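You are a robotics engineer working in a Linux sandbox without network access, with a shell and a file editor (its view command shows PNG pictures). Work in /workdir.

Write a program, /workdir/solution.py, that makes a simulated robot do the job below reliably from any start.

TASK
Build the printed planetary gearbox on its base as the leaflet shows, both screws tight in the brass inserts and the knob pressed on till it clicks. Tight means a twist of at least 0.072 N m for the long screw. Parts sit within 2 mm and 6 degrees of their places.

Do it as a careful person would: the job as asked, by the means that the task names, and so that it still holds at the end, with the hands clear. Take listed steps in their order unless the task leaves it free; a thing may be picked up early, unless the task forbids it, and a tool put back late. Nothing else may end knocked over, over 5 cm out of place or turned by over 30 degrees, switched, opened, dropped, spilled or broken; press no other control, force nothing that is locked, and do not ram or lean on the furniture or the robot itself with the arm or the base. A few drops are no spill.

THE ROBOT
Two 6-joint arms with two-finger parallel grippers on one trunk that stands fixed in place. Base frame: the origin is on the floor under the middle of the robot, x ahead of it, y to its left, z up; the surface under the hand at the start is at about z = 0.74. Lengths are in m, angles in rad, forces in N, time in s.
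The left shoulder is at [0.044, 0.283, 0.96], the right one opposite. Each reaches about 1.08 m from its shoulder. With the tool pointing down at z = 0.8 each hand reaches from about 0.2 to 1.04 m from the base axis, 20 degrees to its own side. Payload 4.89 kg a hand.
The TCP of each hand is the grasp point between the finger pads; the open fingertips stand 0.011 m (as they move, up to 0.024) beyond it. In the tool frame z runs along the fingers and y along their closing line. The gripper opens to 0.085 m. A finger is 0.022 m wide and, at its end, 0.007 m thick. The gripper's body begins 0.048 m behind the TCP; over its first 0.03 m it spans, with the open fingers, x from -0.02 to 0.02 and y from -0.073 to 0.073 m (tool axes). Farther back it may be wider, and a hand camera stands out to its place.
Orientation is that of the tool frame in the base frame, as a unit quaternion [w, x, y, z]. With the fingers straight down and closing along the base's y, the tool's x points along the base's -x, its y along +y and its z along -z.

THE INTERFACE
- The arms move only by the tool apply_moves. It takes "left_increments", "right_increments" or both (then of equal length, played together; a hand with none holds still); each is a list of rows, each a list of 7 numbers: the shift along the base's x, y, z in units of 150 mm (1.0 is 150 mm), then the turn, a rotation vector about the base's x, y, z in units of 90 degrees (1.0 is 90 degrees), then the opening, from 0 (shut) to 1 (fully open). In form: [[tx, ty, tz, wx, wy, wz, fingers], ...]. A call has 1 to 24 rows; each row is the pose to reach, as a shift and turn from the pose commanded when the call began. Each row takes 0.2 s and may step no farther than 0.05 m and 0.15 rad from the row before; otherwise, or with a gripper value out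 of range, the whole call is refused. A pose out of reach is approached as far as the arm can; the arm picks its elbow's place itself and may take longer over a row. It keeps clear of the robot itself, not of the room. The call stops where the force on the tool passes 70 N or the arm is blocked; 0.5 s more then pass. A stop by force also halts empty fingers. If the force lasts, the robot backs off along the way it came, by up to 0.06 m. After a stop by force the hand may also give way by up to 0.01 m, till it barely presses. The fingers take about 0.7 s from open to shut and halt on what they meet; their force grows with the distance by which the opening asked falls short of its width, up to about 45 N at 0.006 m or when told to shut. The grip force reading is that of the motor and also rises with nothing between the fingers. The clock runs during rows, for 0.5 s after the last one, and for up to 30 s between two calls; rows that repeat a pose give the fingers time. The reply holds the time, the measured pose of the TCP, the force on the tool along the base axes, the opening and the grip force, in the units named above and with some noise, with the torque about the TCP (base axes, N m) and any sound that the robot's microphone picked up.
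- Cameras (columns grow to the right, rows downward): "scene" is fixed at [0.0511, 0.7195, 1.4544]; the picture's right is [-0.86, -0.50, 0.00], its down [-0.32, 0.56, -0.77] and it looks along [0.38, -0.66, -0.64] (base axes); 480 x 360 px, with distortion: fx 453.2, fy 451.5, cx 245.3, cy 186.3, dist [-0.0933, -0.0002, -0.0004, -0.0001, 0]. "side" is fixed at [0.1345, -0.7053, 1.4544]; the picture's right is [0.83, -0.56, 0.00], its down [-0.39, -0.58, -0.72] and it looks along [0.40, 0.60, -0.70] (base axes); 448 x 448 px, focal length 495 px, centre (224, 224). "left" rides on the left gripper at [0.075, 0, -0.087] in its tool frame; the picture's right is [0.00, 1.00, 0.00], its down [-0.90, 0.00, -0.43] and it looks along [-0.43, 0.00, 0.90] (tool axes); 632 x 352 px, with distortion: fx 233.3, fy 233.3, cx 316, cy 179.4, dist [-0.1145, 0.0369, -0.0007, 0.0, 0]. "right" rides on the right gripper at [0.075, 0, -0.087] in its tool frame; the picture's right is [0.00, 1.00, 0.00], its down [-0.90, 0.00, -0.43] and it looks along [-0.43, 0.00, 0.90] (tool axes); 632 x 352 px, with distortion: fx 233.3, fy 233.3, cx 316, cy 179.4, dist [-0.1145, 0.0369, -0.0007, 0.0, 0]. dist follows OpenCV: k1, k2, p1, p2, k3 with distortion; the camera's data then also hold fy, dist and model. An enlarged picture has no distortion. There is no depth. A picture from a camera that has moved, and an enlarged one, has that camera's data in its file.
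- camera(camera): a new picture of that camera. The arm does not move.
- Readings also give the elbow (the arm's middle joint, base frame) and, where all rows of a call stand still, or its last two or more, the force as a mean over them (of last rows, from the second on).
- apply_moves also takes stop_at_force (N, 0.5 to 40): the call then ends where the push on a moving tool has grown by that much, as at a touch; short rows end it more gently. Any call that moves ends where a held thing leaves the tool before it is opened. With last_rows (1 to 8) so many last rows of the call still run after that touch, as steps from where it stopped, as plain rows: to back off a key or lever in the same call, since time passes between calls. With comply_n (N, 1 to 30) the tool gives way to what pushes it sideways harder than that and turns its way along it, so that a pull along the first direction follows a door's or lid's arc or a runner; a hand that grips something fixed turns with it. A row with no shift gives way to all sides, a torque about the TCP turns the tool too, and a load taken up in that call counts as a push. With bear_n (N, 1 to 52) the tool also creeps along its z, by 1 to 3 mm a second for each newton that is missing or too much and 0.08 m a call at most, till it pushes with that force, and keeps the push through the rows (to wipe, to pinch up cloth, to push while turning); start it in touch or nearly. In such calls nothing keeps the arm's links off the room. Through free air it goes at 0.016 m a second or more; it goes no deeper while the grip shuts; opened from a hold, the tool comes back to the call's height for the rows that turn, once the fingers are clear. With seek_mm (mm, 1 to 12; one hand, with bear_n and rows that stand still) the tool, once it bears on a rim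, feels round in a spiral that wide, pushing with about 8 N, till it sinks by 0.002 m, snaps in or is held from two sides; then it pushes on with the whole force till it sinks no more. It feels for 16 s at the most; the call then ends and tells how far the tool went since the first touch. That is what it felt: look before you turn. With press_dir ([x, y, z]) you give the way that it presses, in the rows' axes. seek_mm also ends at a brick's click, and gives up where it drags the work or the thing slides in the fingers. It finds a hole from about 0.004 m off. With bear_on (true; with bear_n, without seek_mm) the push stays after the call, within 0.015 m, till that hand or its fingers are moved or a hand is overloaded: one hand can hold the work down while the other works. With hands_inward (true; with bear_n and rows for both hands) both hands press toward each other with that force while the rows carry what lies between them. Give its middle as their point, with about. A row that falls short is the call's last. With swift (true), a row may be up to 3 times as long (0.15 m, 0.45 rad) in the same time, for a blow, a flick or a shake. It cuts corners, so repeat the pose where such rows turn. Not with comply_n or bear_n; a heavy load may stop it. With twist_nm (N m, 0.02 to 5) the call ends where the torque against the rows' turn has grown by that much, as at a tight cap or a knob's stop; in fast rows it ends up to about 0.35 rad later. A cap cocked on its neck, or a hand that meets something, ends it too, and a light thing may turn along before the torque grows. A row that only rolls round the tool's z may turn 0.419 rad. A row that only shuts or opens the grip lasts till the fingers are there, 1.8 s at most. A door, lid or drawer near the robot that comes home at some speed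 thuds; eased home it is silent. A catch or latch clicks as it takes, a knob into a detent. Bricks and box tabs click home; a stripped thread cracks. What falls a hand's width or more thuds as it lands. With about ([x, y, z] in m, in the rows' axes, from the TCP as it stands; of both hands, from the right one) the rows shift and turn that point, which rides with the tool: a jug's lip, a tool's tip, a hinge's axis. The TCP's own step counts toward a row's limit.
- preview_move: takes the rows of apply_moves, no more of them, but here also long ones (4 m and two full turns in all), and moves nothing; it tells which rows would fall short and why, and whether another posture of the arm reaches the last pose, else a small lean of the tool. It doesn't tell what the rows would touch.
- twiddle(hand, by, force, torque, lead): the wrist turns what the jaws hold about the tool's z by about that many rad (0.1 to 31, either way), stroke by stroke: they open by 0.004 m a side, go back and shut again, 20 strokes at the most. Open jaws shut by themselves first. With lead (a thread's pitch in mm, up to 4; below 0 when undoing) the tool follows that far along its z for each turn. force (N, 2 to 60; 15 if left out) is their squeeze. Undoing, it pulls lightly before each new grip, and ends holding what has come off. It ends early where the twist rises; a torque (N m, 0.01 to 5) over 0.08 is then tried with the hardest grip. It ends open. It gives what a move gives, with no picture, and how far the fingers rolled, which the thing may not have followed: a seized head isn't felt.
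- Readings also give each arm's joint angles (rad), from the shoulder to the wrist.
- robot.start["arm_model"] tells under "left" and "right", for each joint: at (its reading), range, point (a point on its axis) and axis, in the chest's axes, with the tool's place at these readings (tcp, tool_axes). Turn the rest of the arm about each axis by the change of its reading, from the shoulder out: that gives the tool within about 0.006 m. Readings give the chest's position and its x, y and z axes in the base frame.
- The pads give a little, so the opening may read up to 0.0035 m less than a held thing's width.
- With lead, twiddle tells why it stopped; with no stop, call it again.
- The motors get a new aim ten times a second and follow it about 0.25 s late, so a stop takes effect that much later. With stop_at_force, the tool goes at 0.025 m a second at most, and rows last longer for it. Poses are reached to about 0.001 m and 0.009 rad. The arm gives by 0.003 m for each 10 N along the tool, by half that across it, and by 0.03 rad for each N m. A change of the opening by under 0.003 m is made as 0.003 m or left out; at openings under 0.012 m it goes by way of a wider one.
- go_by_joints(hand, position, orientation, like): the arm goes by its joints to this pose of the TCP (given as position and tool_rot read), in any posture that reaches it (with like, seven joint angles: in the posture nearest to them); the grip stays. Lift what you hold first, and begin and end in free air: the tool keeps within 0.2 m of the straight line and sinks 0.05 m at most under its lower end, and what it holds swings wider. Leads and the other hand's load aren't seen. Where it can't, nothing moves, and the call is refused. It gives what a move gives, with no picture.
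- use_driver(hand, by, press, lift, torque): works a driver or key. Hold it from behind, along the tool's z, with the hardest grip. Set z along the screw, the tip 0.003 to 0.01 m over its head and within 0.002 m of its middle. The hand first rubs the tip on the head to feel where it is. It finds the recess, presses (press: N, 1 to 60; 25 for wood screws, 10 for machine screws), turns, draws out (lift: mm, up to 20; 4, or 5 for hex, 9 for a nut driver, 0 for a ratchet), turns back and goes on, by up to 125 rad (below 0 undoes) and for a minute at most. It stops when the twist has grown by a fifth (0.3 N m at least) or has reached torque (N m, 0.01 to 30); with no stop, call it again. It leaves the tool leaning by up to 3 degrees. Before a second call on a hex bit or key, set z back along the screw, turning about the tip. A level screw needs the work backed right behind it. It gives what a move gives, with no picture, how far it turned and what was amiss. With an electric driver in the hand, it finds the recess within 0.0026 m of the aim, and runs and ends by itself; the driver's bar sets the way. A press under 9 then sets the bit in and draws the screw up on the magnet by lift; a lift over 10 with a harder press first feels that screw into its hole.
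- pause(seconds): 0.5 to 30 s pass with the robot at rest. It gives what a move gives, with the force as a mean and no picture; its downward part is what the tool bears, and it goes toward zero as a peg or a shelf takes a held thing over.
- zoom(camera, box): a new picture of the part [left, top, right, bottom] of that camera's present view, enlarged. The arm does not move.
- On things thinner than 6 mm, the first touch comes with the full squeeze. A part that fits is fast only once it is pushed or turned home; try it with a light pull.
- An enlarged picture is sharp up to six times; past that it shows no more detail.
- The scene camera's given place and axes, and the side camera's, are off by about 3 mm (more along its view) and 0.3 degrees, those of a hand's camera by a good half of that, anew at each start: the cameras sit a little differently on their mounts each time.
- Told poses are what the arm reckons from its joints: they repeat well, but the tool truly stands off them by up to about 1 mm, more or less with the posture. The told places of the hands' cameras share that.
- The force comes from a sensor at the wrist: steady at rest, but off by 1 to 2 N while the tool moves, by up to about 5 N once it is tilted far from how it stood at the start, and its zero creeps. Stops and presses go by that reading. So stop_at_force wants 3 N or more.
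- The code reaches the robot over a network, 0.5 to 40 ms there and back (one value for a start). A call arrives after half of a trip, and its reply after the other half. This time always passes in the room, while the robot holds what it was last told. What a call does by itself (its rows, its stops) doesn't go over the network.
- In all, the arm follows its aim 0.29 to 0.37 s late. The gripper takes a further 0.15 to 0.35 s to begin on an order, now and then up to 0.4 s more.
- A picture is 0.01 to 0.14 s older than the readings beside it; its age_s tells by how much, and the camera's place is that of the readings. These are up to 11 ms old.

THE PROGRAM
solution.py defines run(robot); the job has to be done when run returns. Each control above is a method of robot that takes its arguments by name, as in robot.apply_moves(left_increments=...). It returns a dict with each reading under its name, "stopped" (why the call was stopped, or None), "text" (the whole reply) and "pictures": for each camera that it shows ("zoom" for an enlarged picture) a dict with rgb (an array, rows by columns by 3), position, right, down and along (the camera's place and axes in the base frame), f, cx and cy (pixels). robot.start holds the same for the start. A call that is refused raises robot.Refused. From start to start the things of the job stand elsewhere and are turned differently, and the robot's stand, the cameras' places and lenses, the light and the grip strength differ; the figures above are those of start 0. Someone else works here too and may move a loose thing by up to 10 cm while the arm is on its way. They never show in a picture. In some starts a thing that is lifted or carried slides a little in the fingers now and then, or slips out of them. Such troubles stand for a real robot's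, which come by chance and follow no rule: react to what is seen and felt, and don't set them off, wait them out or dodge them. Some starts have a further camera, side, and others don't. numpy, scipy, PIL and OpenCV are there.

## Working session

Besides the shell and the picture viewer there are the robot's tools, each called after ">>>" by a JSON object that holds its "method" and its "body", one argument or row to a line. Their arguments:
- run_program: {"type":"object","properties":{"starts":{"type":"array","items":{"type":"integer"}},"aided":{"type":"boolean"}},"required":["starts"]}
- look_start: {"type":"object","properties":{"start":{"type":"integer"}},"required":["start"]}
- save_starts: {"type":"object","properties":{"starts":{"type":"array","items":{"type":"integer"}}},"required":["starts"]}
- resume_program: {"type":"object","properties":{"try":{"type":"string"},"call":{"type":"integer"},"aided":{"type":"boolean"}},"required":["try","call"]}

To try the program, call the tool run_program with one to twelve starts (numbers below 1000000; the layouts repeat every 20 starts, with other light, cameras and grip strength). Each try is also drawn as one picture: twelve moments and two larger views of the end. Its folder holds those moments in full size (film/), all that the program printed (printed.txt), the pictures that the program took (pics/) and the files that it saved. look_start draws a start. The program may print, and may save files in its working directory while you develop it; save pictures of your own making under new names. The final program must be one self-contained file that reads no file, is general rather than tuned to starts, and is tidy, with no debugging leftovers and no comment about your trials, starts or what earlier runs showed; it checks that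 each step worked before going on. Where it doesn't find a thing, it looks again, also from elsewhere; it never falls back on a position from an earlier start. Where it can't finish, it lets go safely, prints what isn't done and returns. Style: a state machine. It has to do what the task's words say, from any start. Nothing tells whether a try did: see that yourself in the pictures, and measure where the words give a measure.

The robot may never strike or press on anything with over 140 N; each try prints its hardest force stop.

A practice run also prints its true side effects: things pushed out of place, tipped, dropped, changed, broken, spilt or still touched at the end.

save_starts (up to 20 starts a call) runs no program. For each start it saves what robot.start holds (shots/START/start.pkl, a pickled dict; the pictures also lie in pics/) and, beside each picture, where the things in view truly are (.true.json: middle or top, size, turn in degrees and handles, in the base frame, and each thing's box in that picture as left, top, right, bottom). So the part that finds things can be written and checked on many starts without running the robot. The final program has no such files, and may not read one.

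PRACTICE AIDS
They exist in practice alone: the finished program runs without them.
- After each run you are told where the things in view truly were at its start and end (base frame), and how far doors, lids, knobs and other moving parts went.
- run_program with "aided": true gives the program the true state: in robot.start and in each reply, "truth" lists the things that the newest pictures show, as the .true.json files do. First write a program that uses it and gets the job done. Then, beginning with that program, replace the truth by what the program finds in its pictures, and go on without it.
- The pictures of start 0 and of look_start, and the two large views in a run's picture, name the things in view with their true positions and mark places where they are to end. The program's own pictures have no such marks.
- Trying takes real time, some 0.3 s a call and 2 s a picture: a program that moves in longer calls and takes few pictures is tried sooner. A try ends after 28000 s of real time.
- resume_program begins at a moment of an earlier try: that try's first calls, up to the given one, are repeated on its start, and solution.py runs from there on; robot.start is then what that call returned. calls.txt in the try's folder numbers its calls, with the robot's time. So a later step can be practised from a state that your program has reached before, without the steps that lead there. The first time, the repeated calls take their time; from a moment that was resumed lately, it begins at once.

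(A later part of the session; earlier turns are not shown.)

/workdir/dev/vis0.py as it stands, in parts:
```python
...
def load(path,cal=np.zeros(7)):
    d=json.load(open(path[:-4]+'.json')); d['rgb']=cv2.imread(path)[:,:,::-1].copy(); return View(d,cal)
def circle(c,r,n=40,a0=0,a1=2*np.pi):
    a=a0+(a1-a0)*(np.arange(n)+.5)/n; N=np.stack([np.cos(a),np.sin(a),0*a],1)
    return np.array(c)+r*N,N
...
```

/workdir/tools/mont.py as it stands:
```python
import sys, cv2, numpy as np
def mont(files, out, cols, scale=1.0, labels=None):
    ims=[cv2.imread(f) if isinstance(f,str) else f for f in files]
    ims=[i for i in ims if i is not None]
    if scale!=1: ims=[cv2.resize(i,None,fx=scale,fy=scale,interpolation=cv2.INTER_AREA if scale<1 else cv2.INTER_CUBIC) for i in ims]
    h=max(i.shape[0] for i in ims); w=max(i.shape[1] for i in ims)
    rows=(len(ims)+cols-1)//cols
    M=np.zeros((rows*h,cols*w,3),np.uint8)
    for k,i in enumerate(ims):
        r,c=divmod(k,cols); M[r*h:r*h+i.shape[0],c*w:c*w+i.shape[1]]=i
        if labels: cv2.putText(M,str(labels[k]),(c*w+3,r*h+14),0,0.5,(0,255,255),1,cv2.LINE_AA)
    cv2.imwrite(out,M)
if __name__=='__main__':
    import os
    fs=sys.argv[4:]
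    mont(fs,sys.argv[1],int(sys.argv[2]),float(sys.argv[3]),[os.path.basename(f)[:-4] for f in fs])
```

```bash
cd /workdir && cat runs/011_start0/printed.txt
```

```text
arrive    -0.3   0.3  -0.1 |  -2   2  -1 [ 538  269 2054 2320 1573  140]
still     -0.2  -0.3   0.0 |  -4   1   3 [ 538  269 2054 2320 1574  134]
still     -0.2  -0.3   0.0 |  -4   1   3 [ 538  269 2054 2320 1574  134]
up        -0.1  -0.2   0.3 |  -4   1   3 [ 538  267 2053 2318 1574  134]
up        -0.2  -0.2   0.1 |  -4   1   3 [ 538  267 2054 2318 1574  134]
up         0.1   0.0   0.3 |  -4   1   3 [ 538  269 2053 2318 1574  134]
up        -0.1  -0.1   0.3 |  -4   1   3 [ 538  269 2053 2318 1574  134]
up        -0.3  -0.1   0.1 |  -4   1   3 [ 538  269 2054 2320 1574  134]
side      -0.1   0.5   0.1 |  -0   2   1 [ 538  269 2053 2320 1571  134]
side      -0.2   0.7   0.2 |  -2   2   1 [ 538  269 2053 2320 1573  136]
side      -0.2   0.7   0.2 |  -2   2   1 [ 538  269 2053 2318 1573  136]
side       0.3   0.4   0.4 |  -0   2   1 [ 536  269 2053 2318 1571  136]
side       0.2   0.0   0.4 |  -4   1   1 [ 538  269 2053 2318 1573  138]
up1        0.3   0.1   0.1 |  -4   1   1 [ 538  269 2053 2318 1574  138]
up1        0.3   0.1   0.2 |  -4   1   1 [ 538  269 2053 2318 1574  138]
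up1        0.3   0.1   0.2 |  -4   1   1 [ 538  269 2053 2318 1574  138]
up1        0.2   0.1   0.2 |  -4   1   1 [ 538  269 2053 2318 1574  138]
down2      0.4   0.1  -0.1 |  -4   1   1 [ 538  272 2054 2325 1574  138]
down2      0.3   0.2  -0.3 |  -4   1   1 [ 538  278 2056 2330 1574  138]
down2      0.3   0.0  -0.3 |  -4   1   1 [ 538  281 2058 2335 1574  138]
down2      0.4   0.0  -0.1 |  -4   1   1 [ 538  284 2059 2342 1574  138]
down2      0.3   0.1  -0.2 |  -4   1   1 [ 538  288 2061 2347 1574  138]
down2      0.6   0.1  -0.1 |  -4   1   1 [ 538  291 2063 2353 1574  138]
down2      0.4   0.1  -0.3 |  -4   1   1 [ 538  295 2065 2358 1574  138]
down2      0.5   0.2  -0.3 |  -4   1   1 [ 538  300 2066 2365 1574  138]
down2      0.4   0.1   0.0 |  -4   1   1 [ 538  304 2068 2368 1574  138]
down2      0.3   0.3   0.0 |  -4   1   1 [ 538  307 2070 2375 1574  138]
y.2        0.3   0.1   0.1 |  -4   1   1 [ 538  307 2070 2375 1574  138]
y.2        0.2   0.6  -0.1 |  -4   1   1 [ 539  307 2070 2374 1574  140]
y.2        0.3   0.3  -0.1 |  -4   1   1 [ 539  307 2070 2374 1574  140]
y.2        0.2   0.1  -0.1 |  -4   1   1 [ 539  307 2070 2374 1574  140]
y.2        0.2  -0.1  -0.1 |  -4   1   1 [ 539  307 2070 2374 1574  140]
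y.2        0.2  -0.3  -0.1 |  -4   1   1 [ 539  307 2070 2374 1574  140]
y.2       -0.4   0.5  -0.2 |  -4   1   1 [ 541  309 2068 2374 1574  141]
y.2       -0.4   0.2  -0.2 |  -4   1   1 [ 541  309 2068 2374 1574  141]
y.2        0.1   0.2  -0.1 |  -4   1   1 [ 541  309 2066 2374 1574  141]
y.2        0.1   0.0  -0.1 |  -4   1   1 [ 541  309 2066 2374 1574  141]
y.2        0.1  -0.2  -0.1 |  -4   1   1 [ 541  309 2066 2374 1574  141]
y.2        0.1  -0.4  -0.1 |  -4   1   1 [ 541  309 2066 2374 1574  141]
y.2       -0.2   0.3  -0.1 |  -4   1   1 [ 543  311 2065 2374 1574  143]
y.2       -0.2   0.1  -0.1 |  -4   1   1 [ 543  311 2066 2374 1574  143]
x.2        0.4   0.7  -0.2 |  -4   1   1 [ 543  312 2063 2372 1574  143]
x.2        0.2   0.7  -0.2 |  -4   1   1 [ 543  312 2063 2372 1574  143]
x.2        0.1   0.7  -0.2 |  -4   1   1 [ 543  312 2063 2372 1574  143]
x.2       -0.2   0.7  -0.2 |  -4   1   1 [ 543  312 2063 2372 1574  143]
x.2       -0.4   0.7  -0.2 |  -4   1   1 [ 543  312 2063 2372 1574  143]
x.2       -0.1  -0.2   0.1 |  -4   1   1 [ 541  311 2063 2372 1574  141]
x.2        0.6   0.4  -0.1 |  -4   1   1 [ 541  312 2061 2372 1574  141]
x.2        0.4   0.4  -0.1 |  -4   1   1 [ 541  312 2061 2372 1574  141]
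x.2        0.2   0.4  -0.1 |  -4   1   1 [ 541  312 2061 2372 1574  141]
x.2        0.0   0.4  -0.1 |  -4   1   1 [ 541  312 2061 2372 1574  141]
x.2       -0.2   0.4  -0.1 |  -4   1   1 [ 541  312 2061 2372 1574  141]
x.2       -0.4   0.4  -0.1 |  -4   1   1 [ 541  312 2061 2372 1574  141]
x.2        0.3   1.0  -0.1 |  -4   1   1 [ 541  316 2058 2370 1574  141]
x.2        0.1   0.9  -0.1 |  -4   1   1 [ 541  314 2058 2370 1574  141]
```

```bash
cd /workdir; ls shots/1 shots/1/pics; python3 - <<'EOF'
import pickle,json,glob,numpy as np
np.set_printoptions(precision=3,suppress=True,linewidth=200)
for s in range(20):
    d=pickle.load(open(f'shots/{s}/start.pkl','rb'))
    T={}
    for f in glob.glob(f'shots/{s}/**/*.true.json',recursive=True):
        j=json.load(open(f))
        for t in (j if isinstance(j,list) else j.get('things',[])):
            k=tuple(t.get('middle',t.get('top')))
            T[k]=t
    sh=[d['arm_model'][h][0]['point'] if isinstance(d['arm_model'][h],list) else d['arm_model'][h]['joints'][0]['point'] for h in ('left','right')]
    bad=[]
    for k,t in T.items():
        dl=np.hypot(k[0]-0.06,k[1]-0.42); dr=np.hypot(k[0]-0.06,k[1]+0.42)
        if not(0.3<dl<0.82 or 0.3<dr<0.82): bad.append((t['name'] if 'name' in t else t,np.round(k,3).tolist(),round(dl,2),round(dr,2)))
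    b=[k for k,t in T.items() if 'base' in t.get('name','')]
    print(s,len(T),d['chest position'],np.array(sh).ravel(),b,list(d['pictures']),bad)
print(json.dumps(d['arm_model']['right']))
print(next(iter(T.values())))
EOF
```

```text
shots/1:
pics
start.pkl

shots/1/pics:
000_left.json
000_left.png
000_left.true.json
000_right.json
000_right.png
000_right.true.json
000_scene.json
000_scene.png
000_scene.true.json
000_side.json
000_side.png
000_side.true.jsonTraceback (most recent call last):
  File "<stdin>", line 9, in <module>
TypeError: 'NoneType' object is not iterable
```

```bash
cd /workdir && head -c 700 shots/1/pics/000_scene.true.json; echo; python3 - <<'EOF'
import pickle,json,glob,numpy as np
np.set_printoptions(precision=3,suppress=True,linewidth=200)
d=pickle.load(open(f'shots/0/start.pkl','rb'))
print(json.dumps(d['arm_model']['right'],default=lambda a:a.tolist()))
print([k for k in d])
EOF
```

```text
{"time_s": 0.0, "things": [{"name": "gearbox base", "centre": [0.39, -0.07, 0.755], "size": [0.12, 0.09, 0.03], "yaw": -90.0, "tilt": 0, "foot_top_z": [0.74, 0.77], "box": [174, 176, 227, 215]}, {"name": "planet gear", "centre": [0.319, 0.028, 0.746], "size": [0.017, 0.017, 0.012], "yaw": -18.0, "tilt": 0, "foot_top_z": [0.74, 0.752], "box": [156, 185, 162, 192]}, {"name": "planet gear", "centre": [0.429, 0.105, 0.746], "size": [0.017, 0.017, 0.012], "yaw": 45.0, "tilt": 0, "foot_top_z": [0.74, 0.752], "box": [173, 158, 179, 164]}, {"name": "planet gear", "centre": [0.522, -0.063, 0.746], "size": [0.017, 0.017, 0.012], "yaw": -59.0, "tilt": 0, "foot_top_z": [0.74, 0.752], "box": [233, 170, 2
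{"at": [-0.07034, 0.3721, 0.0, 1.42332, 1.79542, 1.57097, -0.07016], "range": [[-2.96706, 2.96706], [-1.65806, 1.95477], [0.0, 0.0], [0.03491, 2.86234], [-1.15192, 4.76475], [-2.96706, 2.96706], [-3.05433, 3.05433]], "point": [[0.06, -0.42, 0.0], [0.0697, -0.2823, 0.0], [0.0697, -0.2823, 0.0], [0.2147, -0.4239, 0.3959], [0.5959, -0.4507, 0.3085], [0.6048, -0.324, 0.3085], [0.7045, -0.3311, 0.2085]], "axis": [[0.0, 0.0, 1.0], [0.0702, 0.9975, 0.0], [0.0, 0.0, 0.0], [0.0702, 0.9975, 0.0], [-0.0702, -0.9975, 0.0], [-0.9975, 0.0702, 0.0001], [-0.0001, -0.0002, -1.0]], "slides": [false, false, false, false, false, false, false], "tcp": [0.7045, -0.3311, 0.0665], "tool_axes": [[-1.0, 0.0002, 0.0001], [0.0002, 1.0, -0.0002], [-0.0001, -0.0002, -1.0]]}
['stopped', 'text', 't', 'left_position', 'left_tool_rot', 'left_force', 'left_torque', 'left_width', 'left_finger_force', 'left_joint angles', 'left_elbow', 'right_position', 'right_tool_rot', 'right_force', 'right_torque', 'right_width', 'right_finger_force', 'right_joint angles', 'right_elbow', 'chest position', 'chest axes', 'pictures', 'arm_model']
```

```bash
cd /workdir && cat > dev/truth.py <<'EOF'
import pickle,json,glob,numpy as np
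def things(s):
    T={}
    for f in sorted(glob.glob(f'/workdir/shots/{s%20}/pics/*.true.json')):
        for t in json.load(open(f))['things']:
            if 'centre' in t: T[tuple(t['centre'])]=t
    return list(T.values())
EOF
python3 - <<'EOF'
import sys; sys.path.insert(0,'/workdir/dev')
from truth import *
np.set_printoptions(precision=3,suppress=True,linewidth=200)
for s in range(20):
    d=pickle.load(open(f'shots/{s}/start.pkl','rb'))
    T=things(s)
    sh=[d['arm_model'][h]['point'][0][:2] for h in ('left','right')]
    bad=[]
    for t in T:
        k=t['centre']
        dl=np.hypot(k[0]-0.06,k[1]-0.42); dr=np.hypot(k[0]-0.06,k[1]+0.42)
        if not(0.3<dl<0.82 or 0.3<dr<0.82): bad.append((t['name'][:6],k[:2],round(float(dl),2),round(float(dr),2)))
    b=[(t['centre'],t['yaw']) for t in T if 'base' in t['name']]
    dw=[t['centre'][:2] for t in T if 'dowel' in t['name']]
    print(s,len(T),np.array(d['chest position']),d['chest axes'][0],b,dw,len(d['pictures']),bad)
EOF
```

```text
0 16 [0.   0.   0.96] [1.0, -0.0004, 0.0] [([0.396, -0.002, 0.755], -109.0)] [[0.321, -0.17], [0.326, -0.204]] 4 []
1 16 [ 0.   -0.    0.96] [1.0, 0.0, 0.0] [([0.39, -0.07, 0.755], -90.0)] [[0.327, -0.224], [0.329, -0.259]] 4 [('middle', [0.287, -0.449], 0.9, 0.23)]
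2 16 [0.   0.   0.96] [1.0, 0.0, 0.0] [([0.434, -0.063, 0.755], -88.0)] [[0.386, -0.171], [0.387, -0.206]] 4 []
3 16 [ 0.   -0.    0.96] [1.0, -0.0004, 0.0] [([0.538, 0.03, 0.755], -8.0)] [[0.388, -0.048], [0.394, -0.083]] 4 []
4 16 [-0.   -0.    0.96] [1.0, 0.0, 0.0] [([0.411, -0.112, 0.755], -105.0)] [[0.36, -0.25], [0.36, -0.285]] 4 []
5 16 [0.   0.   0.96] [1.0, -0.0004, 0.0] [([0.455, 0.003, 0.755], -89.0)] [[0.434, -0.113], [0.433, -0.148]] 4 []
6 16 [ 0.   -0.    0.96] [1.0, 0.0, 0.0] [([0.362, -0.124, 0.755], -102.0)] [[0.363, -0.286], [0.366, -0.321]] 4 []
7 16 [-0.    0.    0.96] [1.0, -0.0004, 0.0] [([0.429, -0.065, 0.755], -75.0)] [[0.41, -0.186], [0.413, -0.221]] 4 []
8 16 [-0.   -0.    0.96] [1.0, -0.0004, 0.0] [([0.45, -0.008, 0.755], -92.0)] [[0.434, -0.174], [0.432, -0.209]] 4 []
9 16 [-0.    0.    0.96] [1.0, -0.0004, 0.0] [([0.384, -0.131, 0.755], -82.0)] [] 4 [('output', [0.269, -0.449], 0.89, 0.21)]
10 16 [0.   0.   0.96] [1.0, 0.0, 0.0] [([0.435, 0.02, 0.755], -178.0)] [[0.358, -0.167], [0.357, -0.202]] 4 []
11 16 [0.   0.   0.96] [1.0, -0.0004, 0.0] [([0.398, -0.063, 0.755], -84.0)] [[0.363, -0.175], [0.364, -0.21]] 4 []
12 16 [-0.    0.    0.96] [1.0, 0.0, 0.0] [([0.555, -0.147, 0.755], 174.0)] [[0.41, -0.25], [0.41, -0.285]] 4 [('sun ge', [0.28, -0.421], 0.87, 0.22)]
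13 16 [ 0.   -0.    0.96] [1.0, 0.0, 0.0] [([0.462, -0.02, 0.755], -5.0)] [[0.386, -0.236], [0.385, -0.271]] 4 [('output', [0.252, -0.392], 0.83, 0.19), ('middle', [0.323, -0.44], 0.9, 0.26)]
14 16 [-0.    0.    0.96] [1.0, -0.0004, 0.0] [([0.402, 0.06, 0.755], 15.0)] [[0.471, -0.138], [0.471, -0.173]] 4 []
15 16 [-0.   -0.    0.96] [1.0, 0.0, 0.0] [([0.414, -0.178, 0.755], -104.0)] [[0.38, -0.306], [0.382, -0.341]] 4 [('output', [0.268, -0.495], 0.94, 0.22)]
16 16 [ 0.   -0.    0.96] [1.0, 0.0, 0.0] [([0.498, -0.016, 0.755], 52.0)] [[0.377, -0.293], [0.372, -0.328]] 4 []
17 16 [-0.   -0.    0.96] [1.0, -0.0004, 0.0] [([0.417, -0.054, 0.755], -169.0)] [[0.435, -0.147], [0.436, -0.182]] 4 []
18 16 [-0.    0.    0.96] [1.0, 0.0, 0.0] [([0.49, -0.07, 0.755], -90.0)] [[0.436, -0.17], [0.445, -0.204]] 4 []
19 16 [0.   0.   0.96] [1.0, -0.0004, 0.0] [([0.423, 0.017, 0.755], 173.0)] [[0.353, -0.148], [0.347, -0.183]] 4 []
```

```bash
cd /workdir && ls runs/007_start0/pics/*.png | tr '\n' ' '; python3 tools/mont.py v/c7.png 2 1 $(ls runs/007_start0/pics/*.png | grep -v 000_ | head -6)
```

```text
runs/007_start0/pics/000_left.png runs/007_start0/pics/000_right.png runs/007_start0/pics/000_scene.png runs/007_start0/pics/000_side.png runs/007_start0/pics/211_zoom.png runs/007_start0/pics/214_zoom.png runs/007_start0/pics/217_zoom.png runs/007_start0/pics/220_zoom.png runs/007_start0/pics/223_zoom.png runs/007_start0/pics/227_zoom.png runs/007_start0/pics/231_zoom.png runs/007_start0/pics/232_zoom.png runs/007_start0/pics/235_zoom.png runs/007_start0/pics/236_zoom.png runs/007_start0/pics/238_zoom.png runs/007_start0/pics/240_zoom.png 
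```

View /workdir/v/c7.png

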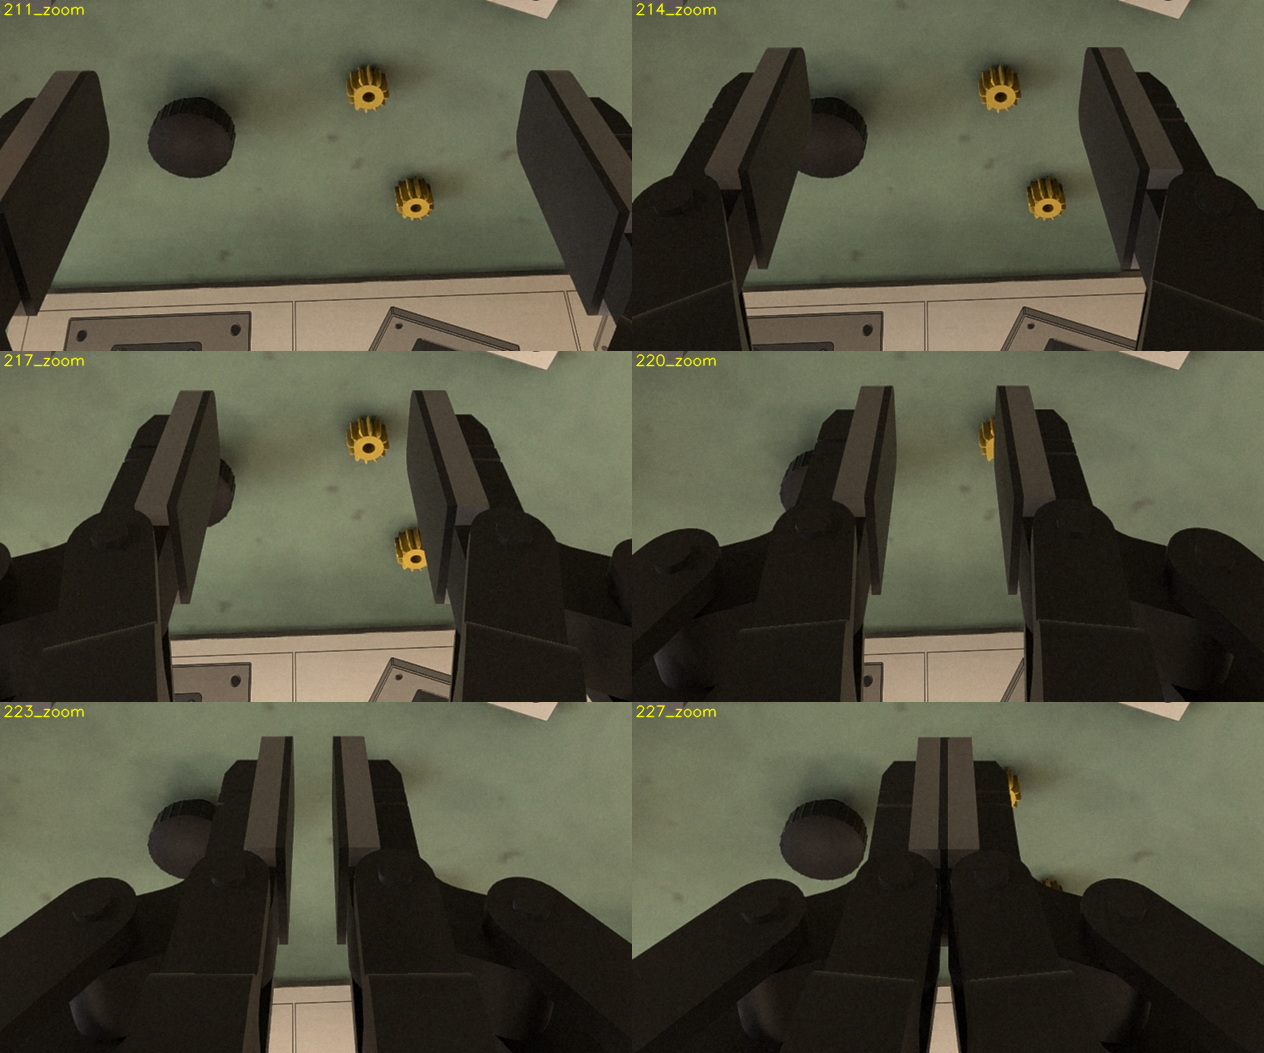

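```bash
cd /workdir && python3 tools/mont.py v/c7.png 2 1 runs/007_start0/pics/{231,232,235,236,238,240}_zoom.png
```

```text
(no output)
```

View /workdir/v/c7.png

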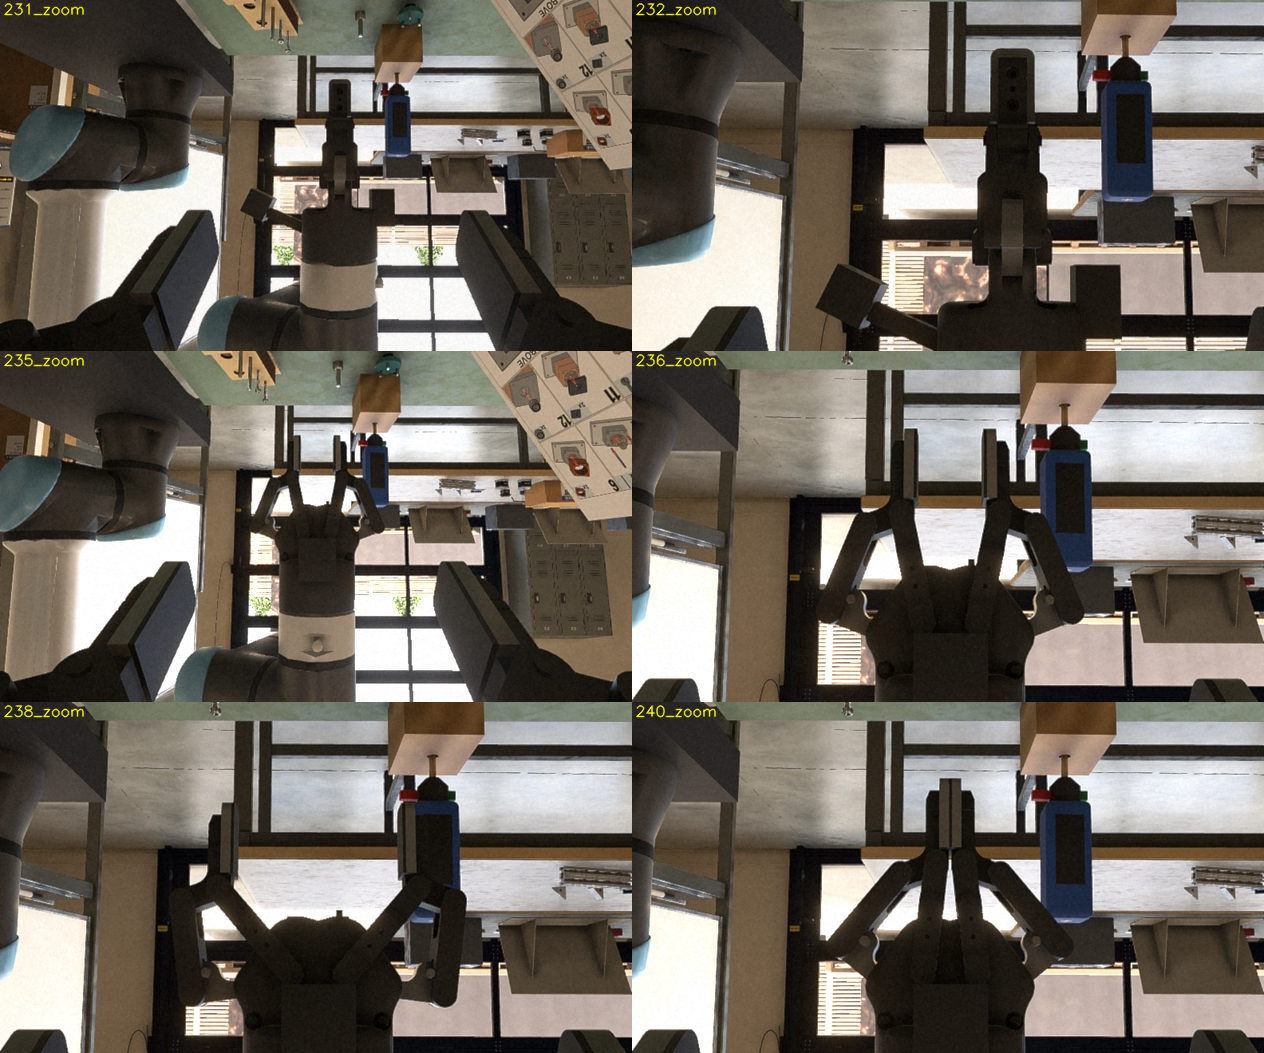

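```bash
mkdir -p /workdir/src && cd /workdir && cat > src/a_head.py <<'EOF'
"""Builds the printed planetary gearbox on its base, in the order of the leaflet.

Things are found by their colours in a survey of the table and then measured by fitting
their edges in enlarged pictures. A state machine takes each part through
FIND, PICK, CARRY, FIT and CHECK, and goes back to an earlier state where one fails.
"""
import itertools

import cv2
import numpy as np
from scipy.optimize import least_squares
from scipy.spatial.transform import Rotation

MM = 0.001
TABLE = 0.74
UP = np.array([0.0, 0.0, 1.0])


# ---------------------------------------------------------------- poses

def turn(vector):
    return Rotation.from_rotvec(vector).as_matrix()


def turn_vector(matrix):
    return Rotation.from_matrix(matrix[:3, :3]).as_rotvec()


def pose(position=(0, 0, 0), rotation=np.eye(3)):
    matrix = np.eye(4)
    matrix[:3, :3], matrix[:3, 3] = rotation, position
    return matrix


def spin(angle):
    return pose(rotation=turn(UP * angle))


def shift(x=0.0, y=0.0, z=0.0):
    return pose((x, y, z))


def inverse(matrix):
    return pose(-matrix[:3, :3].T @ matrix[:3, 3], matrix[:3, :3].T)


def carry(matrix, points):
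    return np.asarray(points) @ matrix[:3, :3].T + matrix[:3, 3]


def unit(vectors):
    return vectors / (np.linalg.norm(vectors, axis=-1, keepdims=True) + 1e-12)


def wrap(angle, period=2 * np.pi):
    return (angle + period / 2) % period - period / 2


def swing(axis):
    """The shortest turn that takes the vertical to this axis, as a rotation vector."""
    side = np.cross(UP, axis)
    if np.linalg.norm(side) < 1e-9:
        side = np.array([1e-9, 0, 0])
    return unit(side) * np.arccos(np.clip(axis[2], -1, 1))


def tilt_of(matrix):
    return np.arccos(np.clip(matrix[2, 2], -1, 1))


def yaw_of(matrix):
    level = turn(-swing(matrix[:3, 2])) @ matrix[:3, :3]
    return np.arctan2(level[1, 0], level[0, 0])


def upright(matrix):
    return pose(matrix[:3, 3]) @ spin(yaw_of(matrix))


def apart(a, b):
    """The level distance between two poses."""
    return np.linalg.norm(a[:2, 3] - b[:2, 3])


EOF
cat > src/b_shape.py <<'EOF'
# ---------------------------------------------------------------- shapes

# How the inside of an edge differs from its outside, as weights on red, green and blue.
ANY = (0, 0, 0)
DARKER = (-0.33, -0.33, -0.33)
LIGHTER = (0.33, 0.33, 0.33)
YELLOWER = (0.6, 0.2, -0.8)
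REDDER = (0.7, -0.7, 0)
BLUER = (-0.7, 0, 0.7)


class Shape:
    """The edges that a thing shows and the solids that it fills. Sizes are given in mm."""

    def __init__(self):
        self.lines = np.zeros((0, 12))  # point, tangent, outward direction, look
        self.sides = []                 # cylinders whose outline depends on the view
        self.solids = []                # middle, half sizes, whether round

    def _add(self, points, tangents, outward, look):
        rows = np.hstack(np.broadcast_arrays(points * MM, tangents, outward, np.array(look, float)))
        self.lines = np.vstack([self.lines, rows])
        return self

    def rim(self, radius, z, look=ANY, at=((0, 0),)):
        count = int(np.clip(4 * radius + 6, 12, 56))
        angle = (np.arange(count) + 0.5) * 2 * np.pi / count
        out = np.column_stack([np.cos(angle), np.sin(angle), 0 * angle])
        for x, y in at:
            self._add(out * radius + (x, y, z), np.cross(UP, out), out, look)
        return self

    def outline(self, half_x, half_y, z, look=ANY, at=(0, 0)):
        half = np.array([half_x, half_y, 0])
        for out in np.array([[1.0, 0, 0], [-1, 0, 0], [0, 1, 0], [0, -1, 0]]):
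            along = np.cross(UP, out)
            length = abs(along @ half) - min(4, min(half_x, half_y) / 3)
            steps = np.linspace(-length, length, int(np.clip(length / 2, 4, 14)))[:, None]
            self._add(out * half + along * steps + (*at, z), along, out, look)
        return self

    def cylinder(self, radius, low, high, look=None, at=((0, 0),)):
        for x, y in at:
            middle = np.array([x, y, (low + high) / 2]) * MM
            half = np.array([radius, radius, (high - low) / 2]) * MM
            self.solids.append((middle, half, True))
            if look is not None:
                self.sides.append((middle, half, look))
        return self

    def box(self, half_x, half_y, low, high, at=(0, 0)):
        self.solids.append((np.array([*at, (low + high) / 2]) * MM,
                            np.array([half_x, half_y, (high - low) / 2]) * MM, False))
        return self

    def plus(self, other, offset):
        """This shape joined with another one that is shifted by the offset (m)."""
        both = Shape()
        both.lines = np.vstack([self.lines, other.lines + np.r_[offset, np.zeros(9)]])
        both.sides = self.sides + [(middle + offset, *rest) for middle, *rest in other.sides]
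        both.solids = self.solids + [(middle + offset, *rest) for middle, *rest in other.solids]
        return both

    def edges(self, eye):
        """The edge rows that can be seen from a point given in the shape's frame."""
        rows = [self.lines]
        for middle, half, look in self.sides:
            sight = (eye - middle) * (1, 1, 0)
            if np.linalg.norm(sight) < half[0] + 0.15 * abs(eye[2] - middle[2]):
                continue
            steps = np.linspace(-1, 1, int(np.clip(half[2] / MM, 3, 20))) * (half[2] - 1.2 * MM)
            angle = np.arccos(half[0] / np.linalg.norm(sight))
            for side in (-angle, angle):
                out = turn(UP * side) @ unit(sight)
                points = middle + out * half[0] + steps[:, None] * UP
                rows.append(np.hstack(np.broadcast_arrays(points, UP, out, np.array(look, float))))
        rows = np.vstack(rows)
        return rows[~self.hides(rows[:, :3], eye)]

    def hides(self, points, eye, grow=-0.2 * MM):
        hidden = np.zeros(len(points), bool)
        ray = eye - points + 1e-12
        for middle, half, is_round in self.solids:
            start, half = points - middle, half + grow
            ends = np.sort([(-half - start) / ray, (half - start) / ray], axis=0)
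            if is_round:
                a, b = (ray[:, :2] ** 2).sum(1), (ray[:, :2] * start[:, :2]).sum(1)
                square = b * b - a * ((start[:, :2] ** 2).sum(1) - half[0] ** 2)
                root = np.sqrt(np.maximum(square, 0))
                ends[:, :, 0] = ends[:, :, 1] = (-b - root) / a, (-b + root) / a
            hidden |= np.maximum(ends[0].max(1), 0) < np.minimum(ends[1].min(1), 1)
        return hidden

    def hulls(self):
        """Points that span each solid."""
        angle = np.arange(12) * np.pi / 6
        disc = np.column_stack([np.cos(angle), np.sin(angle)])
        square = np.array([[1, 1], [1, -1], [-1, -1], [-1, 1]])
        return [middle + half * np.array([(x, y, z) for z in (-1, 1)
                                          for x, y in (disc if is_round else square)])
                for middle, half, is_round in self.solids]


EOF
cat > src/d_view.py <<'EOF'
# ---------------------------------------------------------------- measuring in pictures

def sample(image, pixels):
    """The image at these places, NaN outside it."""
    flat = pixels.reshape(-1, 2).astype(np.float32)
    padded = np.vstack([flat, np.zeros((-len(flat) % 512, 2), np.float32)]).reshape(-1, 512, 2)
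    values = cv2.remap(image, padded, None, cv2.INTER_LINEAR, borderValue=(np.nan,) * 4)
    return values.reshape(-1, *image.shape[2:])[:len(flat)].reshape(pixels.shape[:-1] + image.shape[2:])


def contrast(inside, outside, look, level):
    difference = (inside - outside) / (level[..., None] + 15)
    plain = np.sqrt((difference ** 2).mean(-1))
    return np.nan_to_num(np.where(look.any(-1), (difference * look).sum(-1), plain))


class View:
    """An enlarged picture with the place of its camera and the fingers that stand in it."""

    def __init__(self, picture, mount, fingers=None):
        axes = np.column_stack([picture["right"], picture["down"], picture["along"]])
        self.told = pose(picture["position"], Rotation.from_matrix(axes).as_matrix())
        self.told_focal = picture["f"]
        self.centre = np.array([picture["cx"], picture["cy"]]) - 0.5
        self.rgb = np.asarray(picture["rgb"])
        self.fingers = fingers
        self.softened = {}
        self.correct(mount)

    def correct(self, mount):
        """Applies the camera's true seat on the hand: shift, turn and change of focal length."""
        self.camera = self.told @ pose(mount[:3], turn(mount[3:6]))
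        self.eye = self.camera[:3, 3]
        self.focal = self.told_focal * (1 + mount[6])

    def image(self, blur=0.8):
        blur = max(round(blur * 2) / 2, 0.8)
        if blur not in self.softened:
            self.softened = {blur: cv2.GaussianBlur(self.rgb.astype(np.float32), (0, 0), blur)}
        return self.softened[blur]

    def project(self, points):
        local = (points - self.eye) @ self.camera[:3, :3]
        return local[..., :2] / np.maximum(local[..., 2:], 0.01) * self.focal + self.centre

    def scale(self, point):
        """Pixels to the metre at a point."""
        return self.focal / max((point - self.eye) @ self.camera[:3, 2], 0.01)

    def shows(self, points, margin=3):
        pixels = self.project(points)
        inside = ((pixels > margin) & (pixels < np.array(self.rgb.shape[1::-1]) - margin)).all(-1)
        if self.fingers is not None:
            shape, tool = self.fingers
            back = inverse(tool)
            inside &= ~shape.hides(carry(back, points), carry(back, self.eye), 0.4 * MM)
        return inside

    def edges(self, shape, place):
        """The shape's edges in sight: own points, outward directions in the picture, looks."""
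        rows = shape.edges(carry(inverse(place), self.eye))
        rows = rows[self.shows(carry(place, rows[:, :3]))]
        pixels, along, out = (self.project(carry(place, rows[:, :3] + 1e-4 * step))
                              for step in (0, rows[:, 3:6], rows[:, 6:9]))
        normals = unit(along - pixels)[:, ::-1] * (1, -1)
        normals *= np.sign(((out - pixels) * normals).sum(1) + 1e-12)[:, None]
        return rows[:, :3], normals, rows[:, 9:]

    def match(self, shape, place, reach):
        """Looks for each edge within reach (pixels): own points, normals, pixels, weights."""
        points, normals, looks = self.edges(shape, place)
        if len(points) == 0:
            return points, normals, normals, np.zeros(0)
        pixels = self.project(carry(place, points))
        steps = np.arange(-np.ceil(reach) - 1.5, np.ceil(reach) + 1.6, 0.5)
        profile = sample(self.image(), pixels[:, None] + normals[:, None] * steps[:, None])
        level = np.nan_to_num(profile).mean((1, 2))[:, None]
        strength = contrast(profile[:, :-4], profile[:, 4:], looks[:, None], level)
        before, peak, after, steps = strength[:, :-2], strength[:, 1:-1], strength[:, 2:], steps[3:-3]
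        merit = np.sqrt(np.maximum(peak, 0)) * ((peak >= before) & (peak > after))
        merit *= np.exp(-(steps / reach) ** 2 / 2)
        best = np.arange(len(points)), merit.argmax(1)
        before, peak, after = before[best], peak[best], after[best]
        offset = steps[best[1]] + (before - after) / np.minimum(4 * (before - 2 * peak + after), -1e-6)
        weights = np.clip((peak - 0.025) / 0.05, 0, 1) * (merit[best] > 0)
        return points, normals, pixels + normals * np.clip(offset, -reach, reach)[:, None], weights


def scan(shape, views, places, offsets, step):
    """How well the edges show for each of the places, shifted by each of the offsets."""
    scores = np.full((len(views), len(places), len(offsets)), np.nan)
    for i, view in enumerate(views):
        gap = max(0.7 * step * view.scale(places[0][:3, 3]), 1.0)
        image = view.image(0.6 * gap)
        for j, place in enumerate(places):
            points, normals, looks = view.edges(shape, place)
            if len(points) < 12:
                continue
            pixels = view.project(carry(place, points) + offsets[:, None])
            inside, outside = sample(image, pixels - gap * normals), sample(image, pixels + gap * normals)
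            strength = contrast(inside, outside, looks, (inside + outside).mean(-1) / 2)
            scores[i, j] = np.tanh(strength / 0.2).mean(1)
    return np.nansum(scores, 0) / np.maximum(np.isfinite(scores).sum(0), 1)


def grid(reach, step):
    line = np.arange(-round(reach / step), round(reach / step) + 1) * step
    return np.array([(x, y, 0) for x in line for y in line if np.hypot(x, y) <= reach + step / 2])


def best_of(shape, views, places, offsets, step, count=1):
    """The best shift for each of the best places."""
    scores = scan(shape, views, places, offsets, step)
    return [pose(offsets[scores[j].argmax()]) @ places[j] for j in np.argsort(-scores.max(1))[:count]]


def fit(shape, views, place, doubt, reach=1.5 * MM, prior=None, pivot=(0, 0, 0)):
    """Moves the shape onto its edges. Returns its pose and the share of edges that agree.

    doubt says how far (three shifts of the pivot, three turns) it may lie from the prior pose.
    """
    prior = place if prior is None else prior
    stiffness = 1 / np.maximum(doubt, 1e-7) ** 2
    for fraction in (1, 0.6, 0.35, 0.2, 0.1, 0):
        reaches = [max(fraction * reach * view.scale(place[:3, 3]), 1.8) for view in views]
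        matches = [view.match(shape, place, r) for view, r in zip(views, reaches)]
        for _ in range(4):
            centre = carry(place, pivot)
            away = np.r_[centre - carry(prior, pivot), turn_vector(place @ inverse(prior))]
            normal, pull = np.diag(stiffness), stiffness * away
            for view, r, (points, normals, pixels, weights) in zip(views, reaches, matches):
                world = carry(place, points)
                seen = view.project(world)
                errors = ((seen - pixels) * normals).sum(1)
                slopes = np.column_stack([((view.project(world + axis) - seen) * normals).sum(1) / 1e-5
                                          for axis in np.eye(3) * 1e-5])
                slopes = np.hstack([slopes, np.cross(world - centre, slopes)])
                weights = weights / (1 + (errors / (0.3 * r)) ** 2) ** 2
                normal += slopes.T @ (slopes * weights[:, None])
                pull = pull + slopes.T @ (errors * weights)
            change = -np.linalg.solve(normal, pull)
            place = pose(centre + change[:3], turn(change[3:])) @ pose(-centre) @ place
    agree = []
    for view, (points, normals, pixels, weights) in zip(views, matches):
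        errors = ((view.project(carry(place, points)) - pixels) * normals).sum(1)
        allowed = max(0.6, 0.15 * MM * view.scale(place[:3, 3]))
        agree.append(weights * (np.abs(errors) < min(allowed, 1.5)))
    agree = np.concatenate(agree)
    return place, agree.sum() / max(len(agree), 20)


def doubts(level=0.0, height=0.0, tilt=0.0, yaw=0.0):
    return np.array([level * MM, level * MM, height * MM, tilt, tilt, yaw])


EOF
cat > dev/dv.py <<'EOF'
"""dev helpers: load source pieces, saved pictures, overlays"""
import sys, json, glob, os, pickle, types
import numpy as np, cv2
np.set_printoptions(precision=4,suppress=True,linewidth=200)
sys.path.insert(0,'/workdir/tools')
from mont import mont
def source(): return ''.join(open(f).read() for f in sorted(glob.glob('/workdir/src/*.py')))
def module():
    m=types.ModuleType('gearbox'); sys.modules['gearbox']=m
    open('/workdir/dev/_all.py','w').write(source()) if os.access('/workdir/dev',os.W_OK) and os.getcwd().startswith('/workdir') and 'runs' not in os.getcwd() else None
    exec(compile(source(),'/workdir/dev/_all.py','exec'),m.__dict__); return m
G=module()
calR=np.array([0.579,-1.584,0.988,-0.098,0.470,2.677,-0.245])*1e-3
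calL=np.array([0.556,-1.687,1.339,-0.184,-0.639,0.894,3.38])*1e-3
def pic(path):
    d=json.load(open(path[:-4]+'.json')); d['rgb']=cv2.imread(path)[:,:,::-1].copy(); return d
def load(path,cal=np.zeros(7),fingers=None): return G.View(pic(path),cal,fingers)
def overlay(view,shape,place,crop=None,k=2,im=None):
    im=cv2.resize(view.rgb[:,:,::-1],None,fx=k,fy=k,interpolation=cv2.INTER_CUBIC) if im is None else im
    pts,n,px,w=view.match(shape,place,1.8)
    uv=view.project(G.carry(place,pts)); e=np.abs(((uv-px)*n).sum(1))
    al=min(1.5,max(0.6,0.15e-3*view.scale(place[:3,3])))
    for p,ok in zip(uv,(w>0.4)&(e<al)):
        cv2.circle(im,tuple((((p+.5)*k-.5)*16).astype(int)),16,(0,255,0) if ok else (255,0,255),-1,cv2.LINE_AA,4)
    if crop and len(uv):
        c=((uv.min(0)+uv.max(0))/2*k).astype(int); h=int(max((uv.max(0)-uv.min(0)).max()*k*0.62,30))
        im=cv2.resize(cv2.getRectSubPix(im,(2*h,2*h),tuple(map(float,c))),(crop,crop),interpolation=cv2.INTER_AREA)
    elif crop: im=np.zeros((crop,crop,3),np.uint8)
    return im
def ortho(view,place,hx,hy,res,z=0):
    X,Y=np.meshgrid(np.arange(-hx,hx,res),-np.arange(-hy,hy,res))
    uv=view.project(G.carry(place,np.stack([X,Y,0*X+z],-1))).astype(np.float32)
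    return cv2.remap(view.rgb,uv[...,0],uv[...,1],cv2.INTER_CUBIC)[:,:,::-1].copy()
def gridlines(im,hx,hy,res,every=0.01):
    for x in np.arange(-int(hx/every),int(hx/every)+1):
        u=int(round((x*every+hx)/res)); cv2.line(im,(u,0),(u,6),(0,255,255)); cv2.putText(im,str(int(round(x*every*1000))),(u-8,18),0,0.3,(0,255,255))
    for y in np.arange(-int(hy/every),int(hy/every)+1):
        v=int(round((hy-y*every)/res)); cv2.line(im,(0,v),(6,v),(0,255,255)); cv2.putText(im,str(int(round(y*every*1000))),(8,v+3),0,0.3,(0,255,255))
    return im
def show(T): return '[%7.2f %7.2f %7.2f] yaw %6.1f tilt %4.1f'%(*(T[:3,3]*1e3),np.degrees(G.yaw_of(T)),np.degrees(G.tilt_of(T)))
def ray(v,uv): return G.unit(v.camera[:3,:3]@np.r_[(np.array(uv)-v.centre)/v.focal,1])
def tri(obs):
    A=np.zeros((3,3)); b=np.zeros(3)
    for v,uv in obs:
        d=ray(v,uv); M=np.eye(3)-np.outer(d,d); A+=M; b+=M@v.eye
    return np.linalg.solve(A,b)
def fitdims(build,dims,groups,free=(0,1,5),reaches=(6,4,2.5,2,1.8)):
    """groups: list of (views, place). Fits the dimensions of build(*dims) together with the places."""
    from scipy.optimize import least_squares
    dims=np.array(dims,float); places=[p for _,p in groups]; nf=len(free)
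    def mv(p,d):
        e=np.zeros(6); e[list(free)]=d*1e-3; return G.pose(p[:3,3]+e[:3],G.turn(e[3:])@p[:3,:3])
    for r in reaches:
        sh=build(*dims); M=[]
        for (views,_),p in zip(groups,places):
            for v in views:
                eye=G.carry(G.inverse(p),v.eye)
                keep=Shape_nohide(sh).edges(eye); vis=~sh.hides(keep[:,:3],eye)&v.shows(G.carry(p,keep[:,:3]))
                pts,n,px,w=v.match(sh,p,r); M.append((v,eye,vis,n,px,w))
        n0=len(sh.lines)
        def res(x):
            s=Shape_nohide(build(*x[:len(dims)])); o=[]; k=0
            for gi,((views,_),p) in enumerate(zip(groups,places)):
                q=mv(p,x[len(dims)+nf*gi:len(dims)+nf*gi+nf])
                for _ in views:
                    v,eye,vis,n,px,w=M[k]; k+=1
                    e=s.edges(eye)
                    if len(e)!=len(vis): o.append(np.full(vis.sum(),3.)); continue
                    o.append(((v.project(G.carry(q,e[vis,:3]))-px)*n).sum(1)*w)
            return np.concatenate(o+[(x[:len(dims)]-dims)*0.05])
        R=least_squares(res,np.r_[dims,np.zeros(nf*len(groups))],loss='cauchy',f_scale=max(0.3,r/5),diff_step=None,max_nfev=15)
        dims=R.x[:len(dims)]; places=[mv(p,R.x[len(dims)+nf*i:len(dims)+nf*i+nf]) for i,p in enumerate(places)]
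    return dims,places
def Shape_nohide(sh):
    s=G.Shape(); s.lines=sh.lines; s.sides=sh.sides; return s
EOF
cat > dev/m3.py <<'EOF'
import sys; sys.path.insert(0,'/workdir/dev')
from dv import *
P4='runs/004_start0/pics/%03d_zoom.png'; P5='runs/005_start0/pics/%03d_zoom.png'
log=pickle.load(open('runs/006_start0/calib.pkl','rb'))
base=G.pose((0.3959,-0.0025,0.74))@G.spin(np.radians(-109))
ims=[gridlines(ortho(load(P4%5,calR),base,0.07,0.055,0.0002,0.006),0.07,0.055,0.0002)]
rack=G.pose((0.329,-0.2213,0.74))@G.spin(np.radians(-80.7))
for n,z in ((34,0.006),(34,0.036),(37,0.036)):
    ims.append(gridlines(ortho(load(P5%n,calR),rack@G.shift(0,-0.025,0),0.085,0.06,0.00025,z),0.085,0.06,0.00025))
mont(ims,'v/o.png',2)
EOF
python3 dev/m3.py
```

```text
(no output)
```

View /workdir/v/o.png

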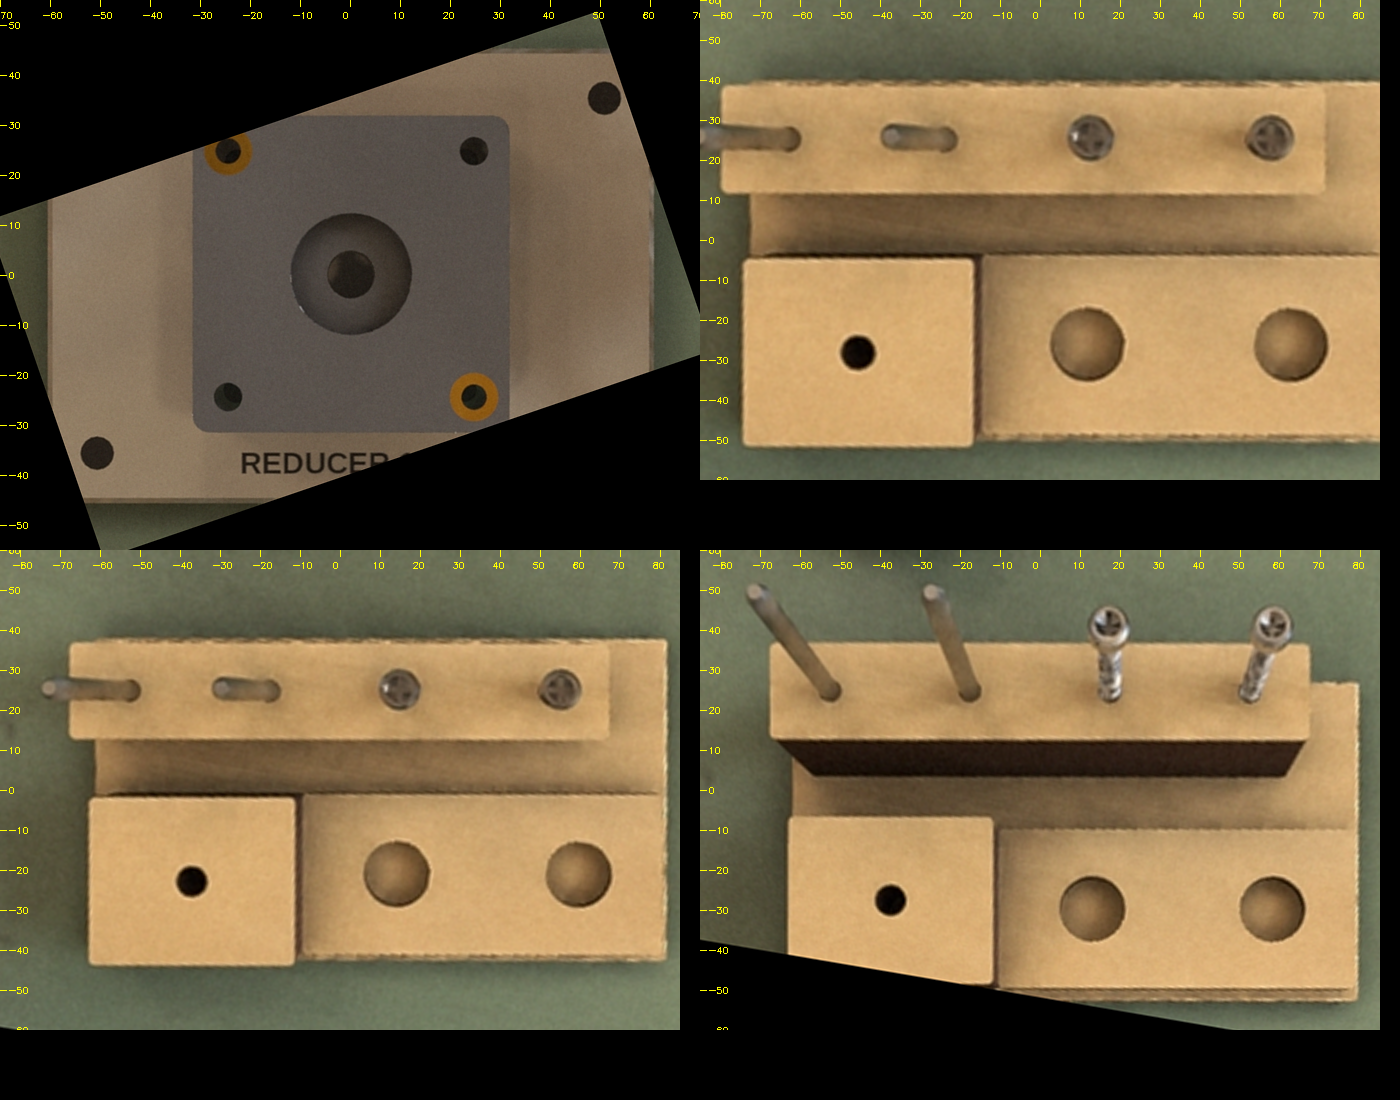

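```bash
cd /workdir && cat > dev/m3.py <<'EOF'
import sys; sys.path.insert(0,'/workdir/dev')
from dv import *
from gearbox import *
P4='runs/004_start0/pics/%03d_zoom.png'; P5='runs/005_start0/pics/%03d_zoom.png'
log=pickle.load(open('runs/006_start0/calib.pkl','rb'))
base=G.pose((0.3959,-0.0025,0.74))@G.spin(np.radians(-109))
V=[View(l[4],calR) for l in log if l[0]=='right'][::2]+[load(P4%5,calR),load(P4%7,calR)]
C4=lambda a,b:[(a,b),(-a,b),(-a,-b),(a,-b)]
def mk(hx,hy,zp,r,px,py,b,zt):
    s=Shape().box(29,29,0,29.8).rim(r,zp,DARKER,C4(hx,hy)).outline(px,py,zp).outline(b,b,zt)
    return s.rim(4.5,30,YELLOWER,[(-22.5,22.5),(22.5,-22.5)]).rim(2.55,30,DARKER,[(22.5,22.5),(-22.5,-22.5)]).rim(11.12,30,DARKER)
d,p=fitdims(mk,[50.5,35.5,6,3.3,60,45,29,30],[(V,base)],free=(0,1,2,5)); print('base',d,show(p[0]))
ims=[overlay(V[-1],mk(*d),p[0],k=1)]
rack=G.pose((0.329,-0.2213,0.74))@G.spin(np.radians(-80.7))
V=[load(P5%n,calR) for n in (34,37)]
def mk(bx,by,cx,cy,cz,chx,chy,r1,p1,p2,py,pz,r2,ox,oy,ohx,ohy,oz):
    s=Shape().box(bx,by,0,36).outline(bx,by,36,LIGHTER).box(chx,chy,0,cz,(cx,cy)).outline(chx,chy,cz,LIGHTER,(cx,cy)).rim(r1,cz,DARKER,[(cx,cy)])
    return s.rim(r2,pz,DARKER,[(p1,py),(p2,py)]).outline(ohx,ohy,oz,REDDER,(ox,oy))
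d,p=fitdims(mk,[67.5,12,-40,-50,22,27,22,4.1,12.5,62.5,-50,12,9,10,-30,82,45,6],[(V,rack)],reaches=(10,6,4,2.5,2)); print('rack',d,show(p[0]))
ims+= [overlay(v,mk(*d),p[0],k=1) for v in V]
mont(ims,'v/o.png',2)
EOF
time python3 dev/m3.py
```

```text
base [50.6715 35.4391  7.2768  3.25   60.3638 45.2082 29.0472 29.9192] [ 395.93   -2.46  739.60] yaw -109.0 tilt  0.0
rack [ 67.4826  12.1023 -40.3698 -49.9787  22.1342  27.0523  22.0801   4.      12.546   62.4529 -50.1059  11.9498   9.0606   9.842  -30.0477  81.9002  45.029    5.9704] [ 328.77 -220.85  740.00] yaw  -80.7 tilt  0.0
real	0m3.404s
user	0m5.851s
sys	0m0.100s
```

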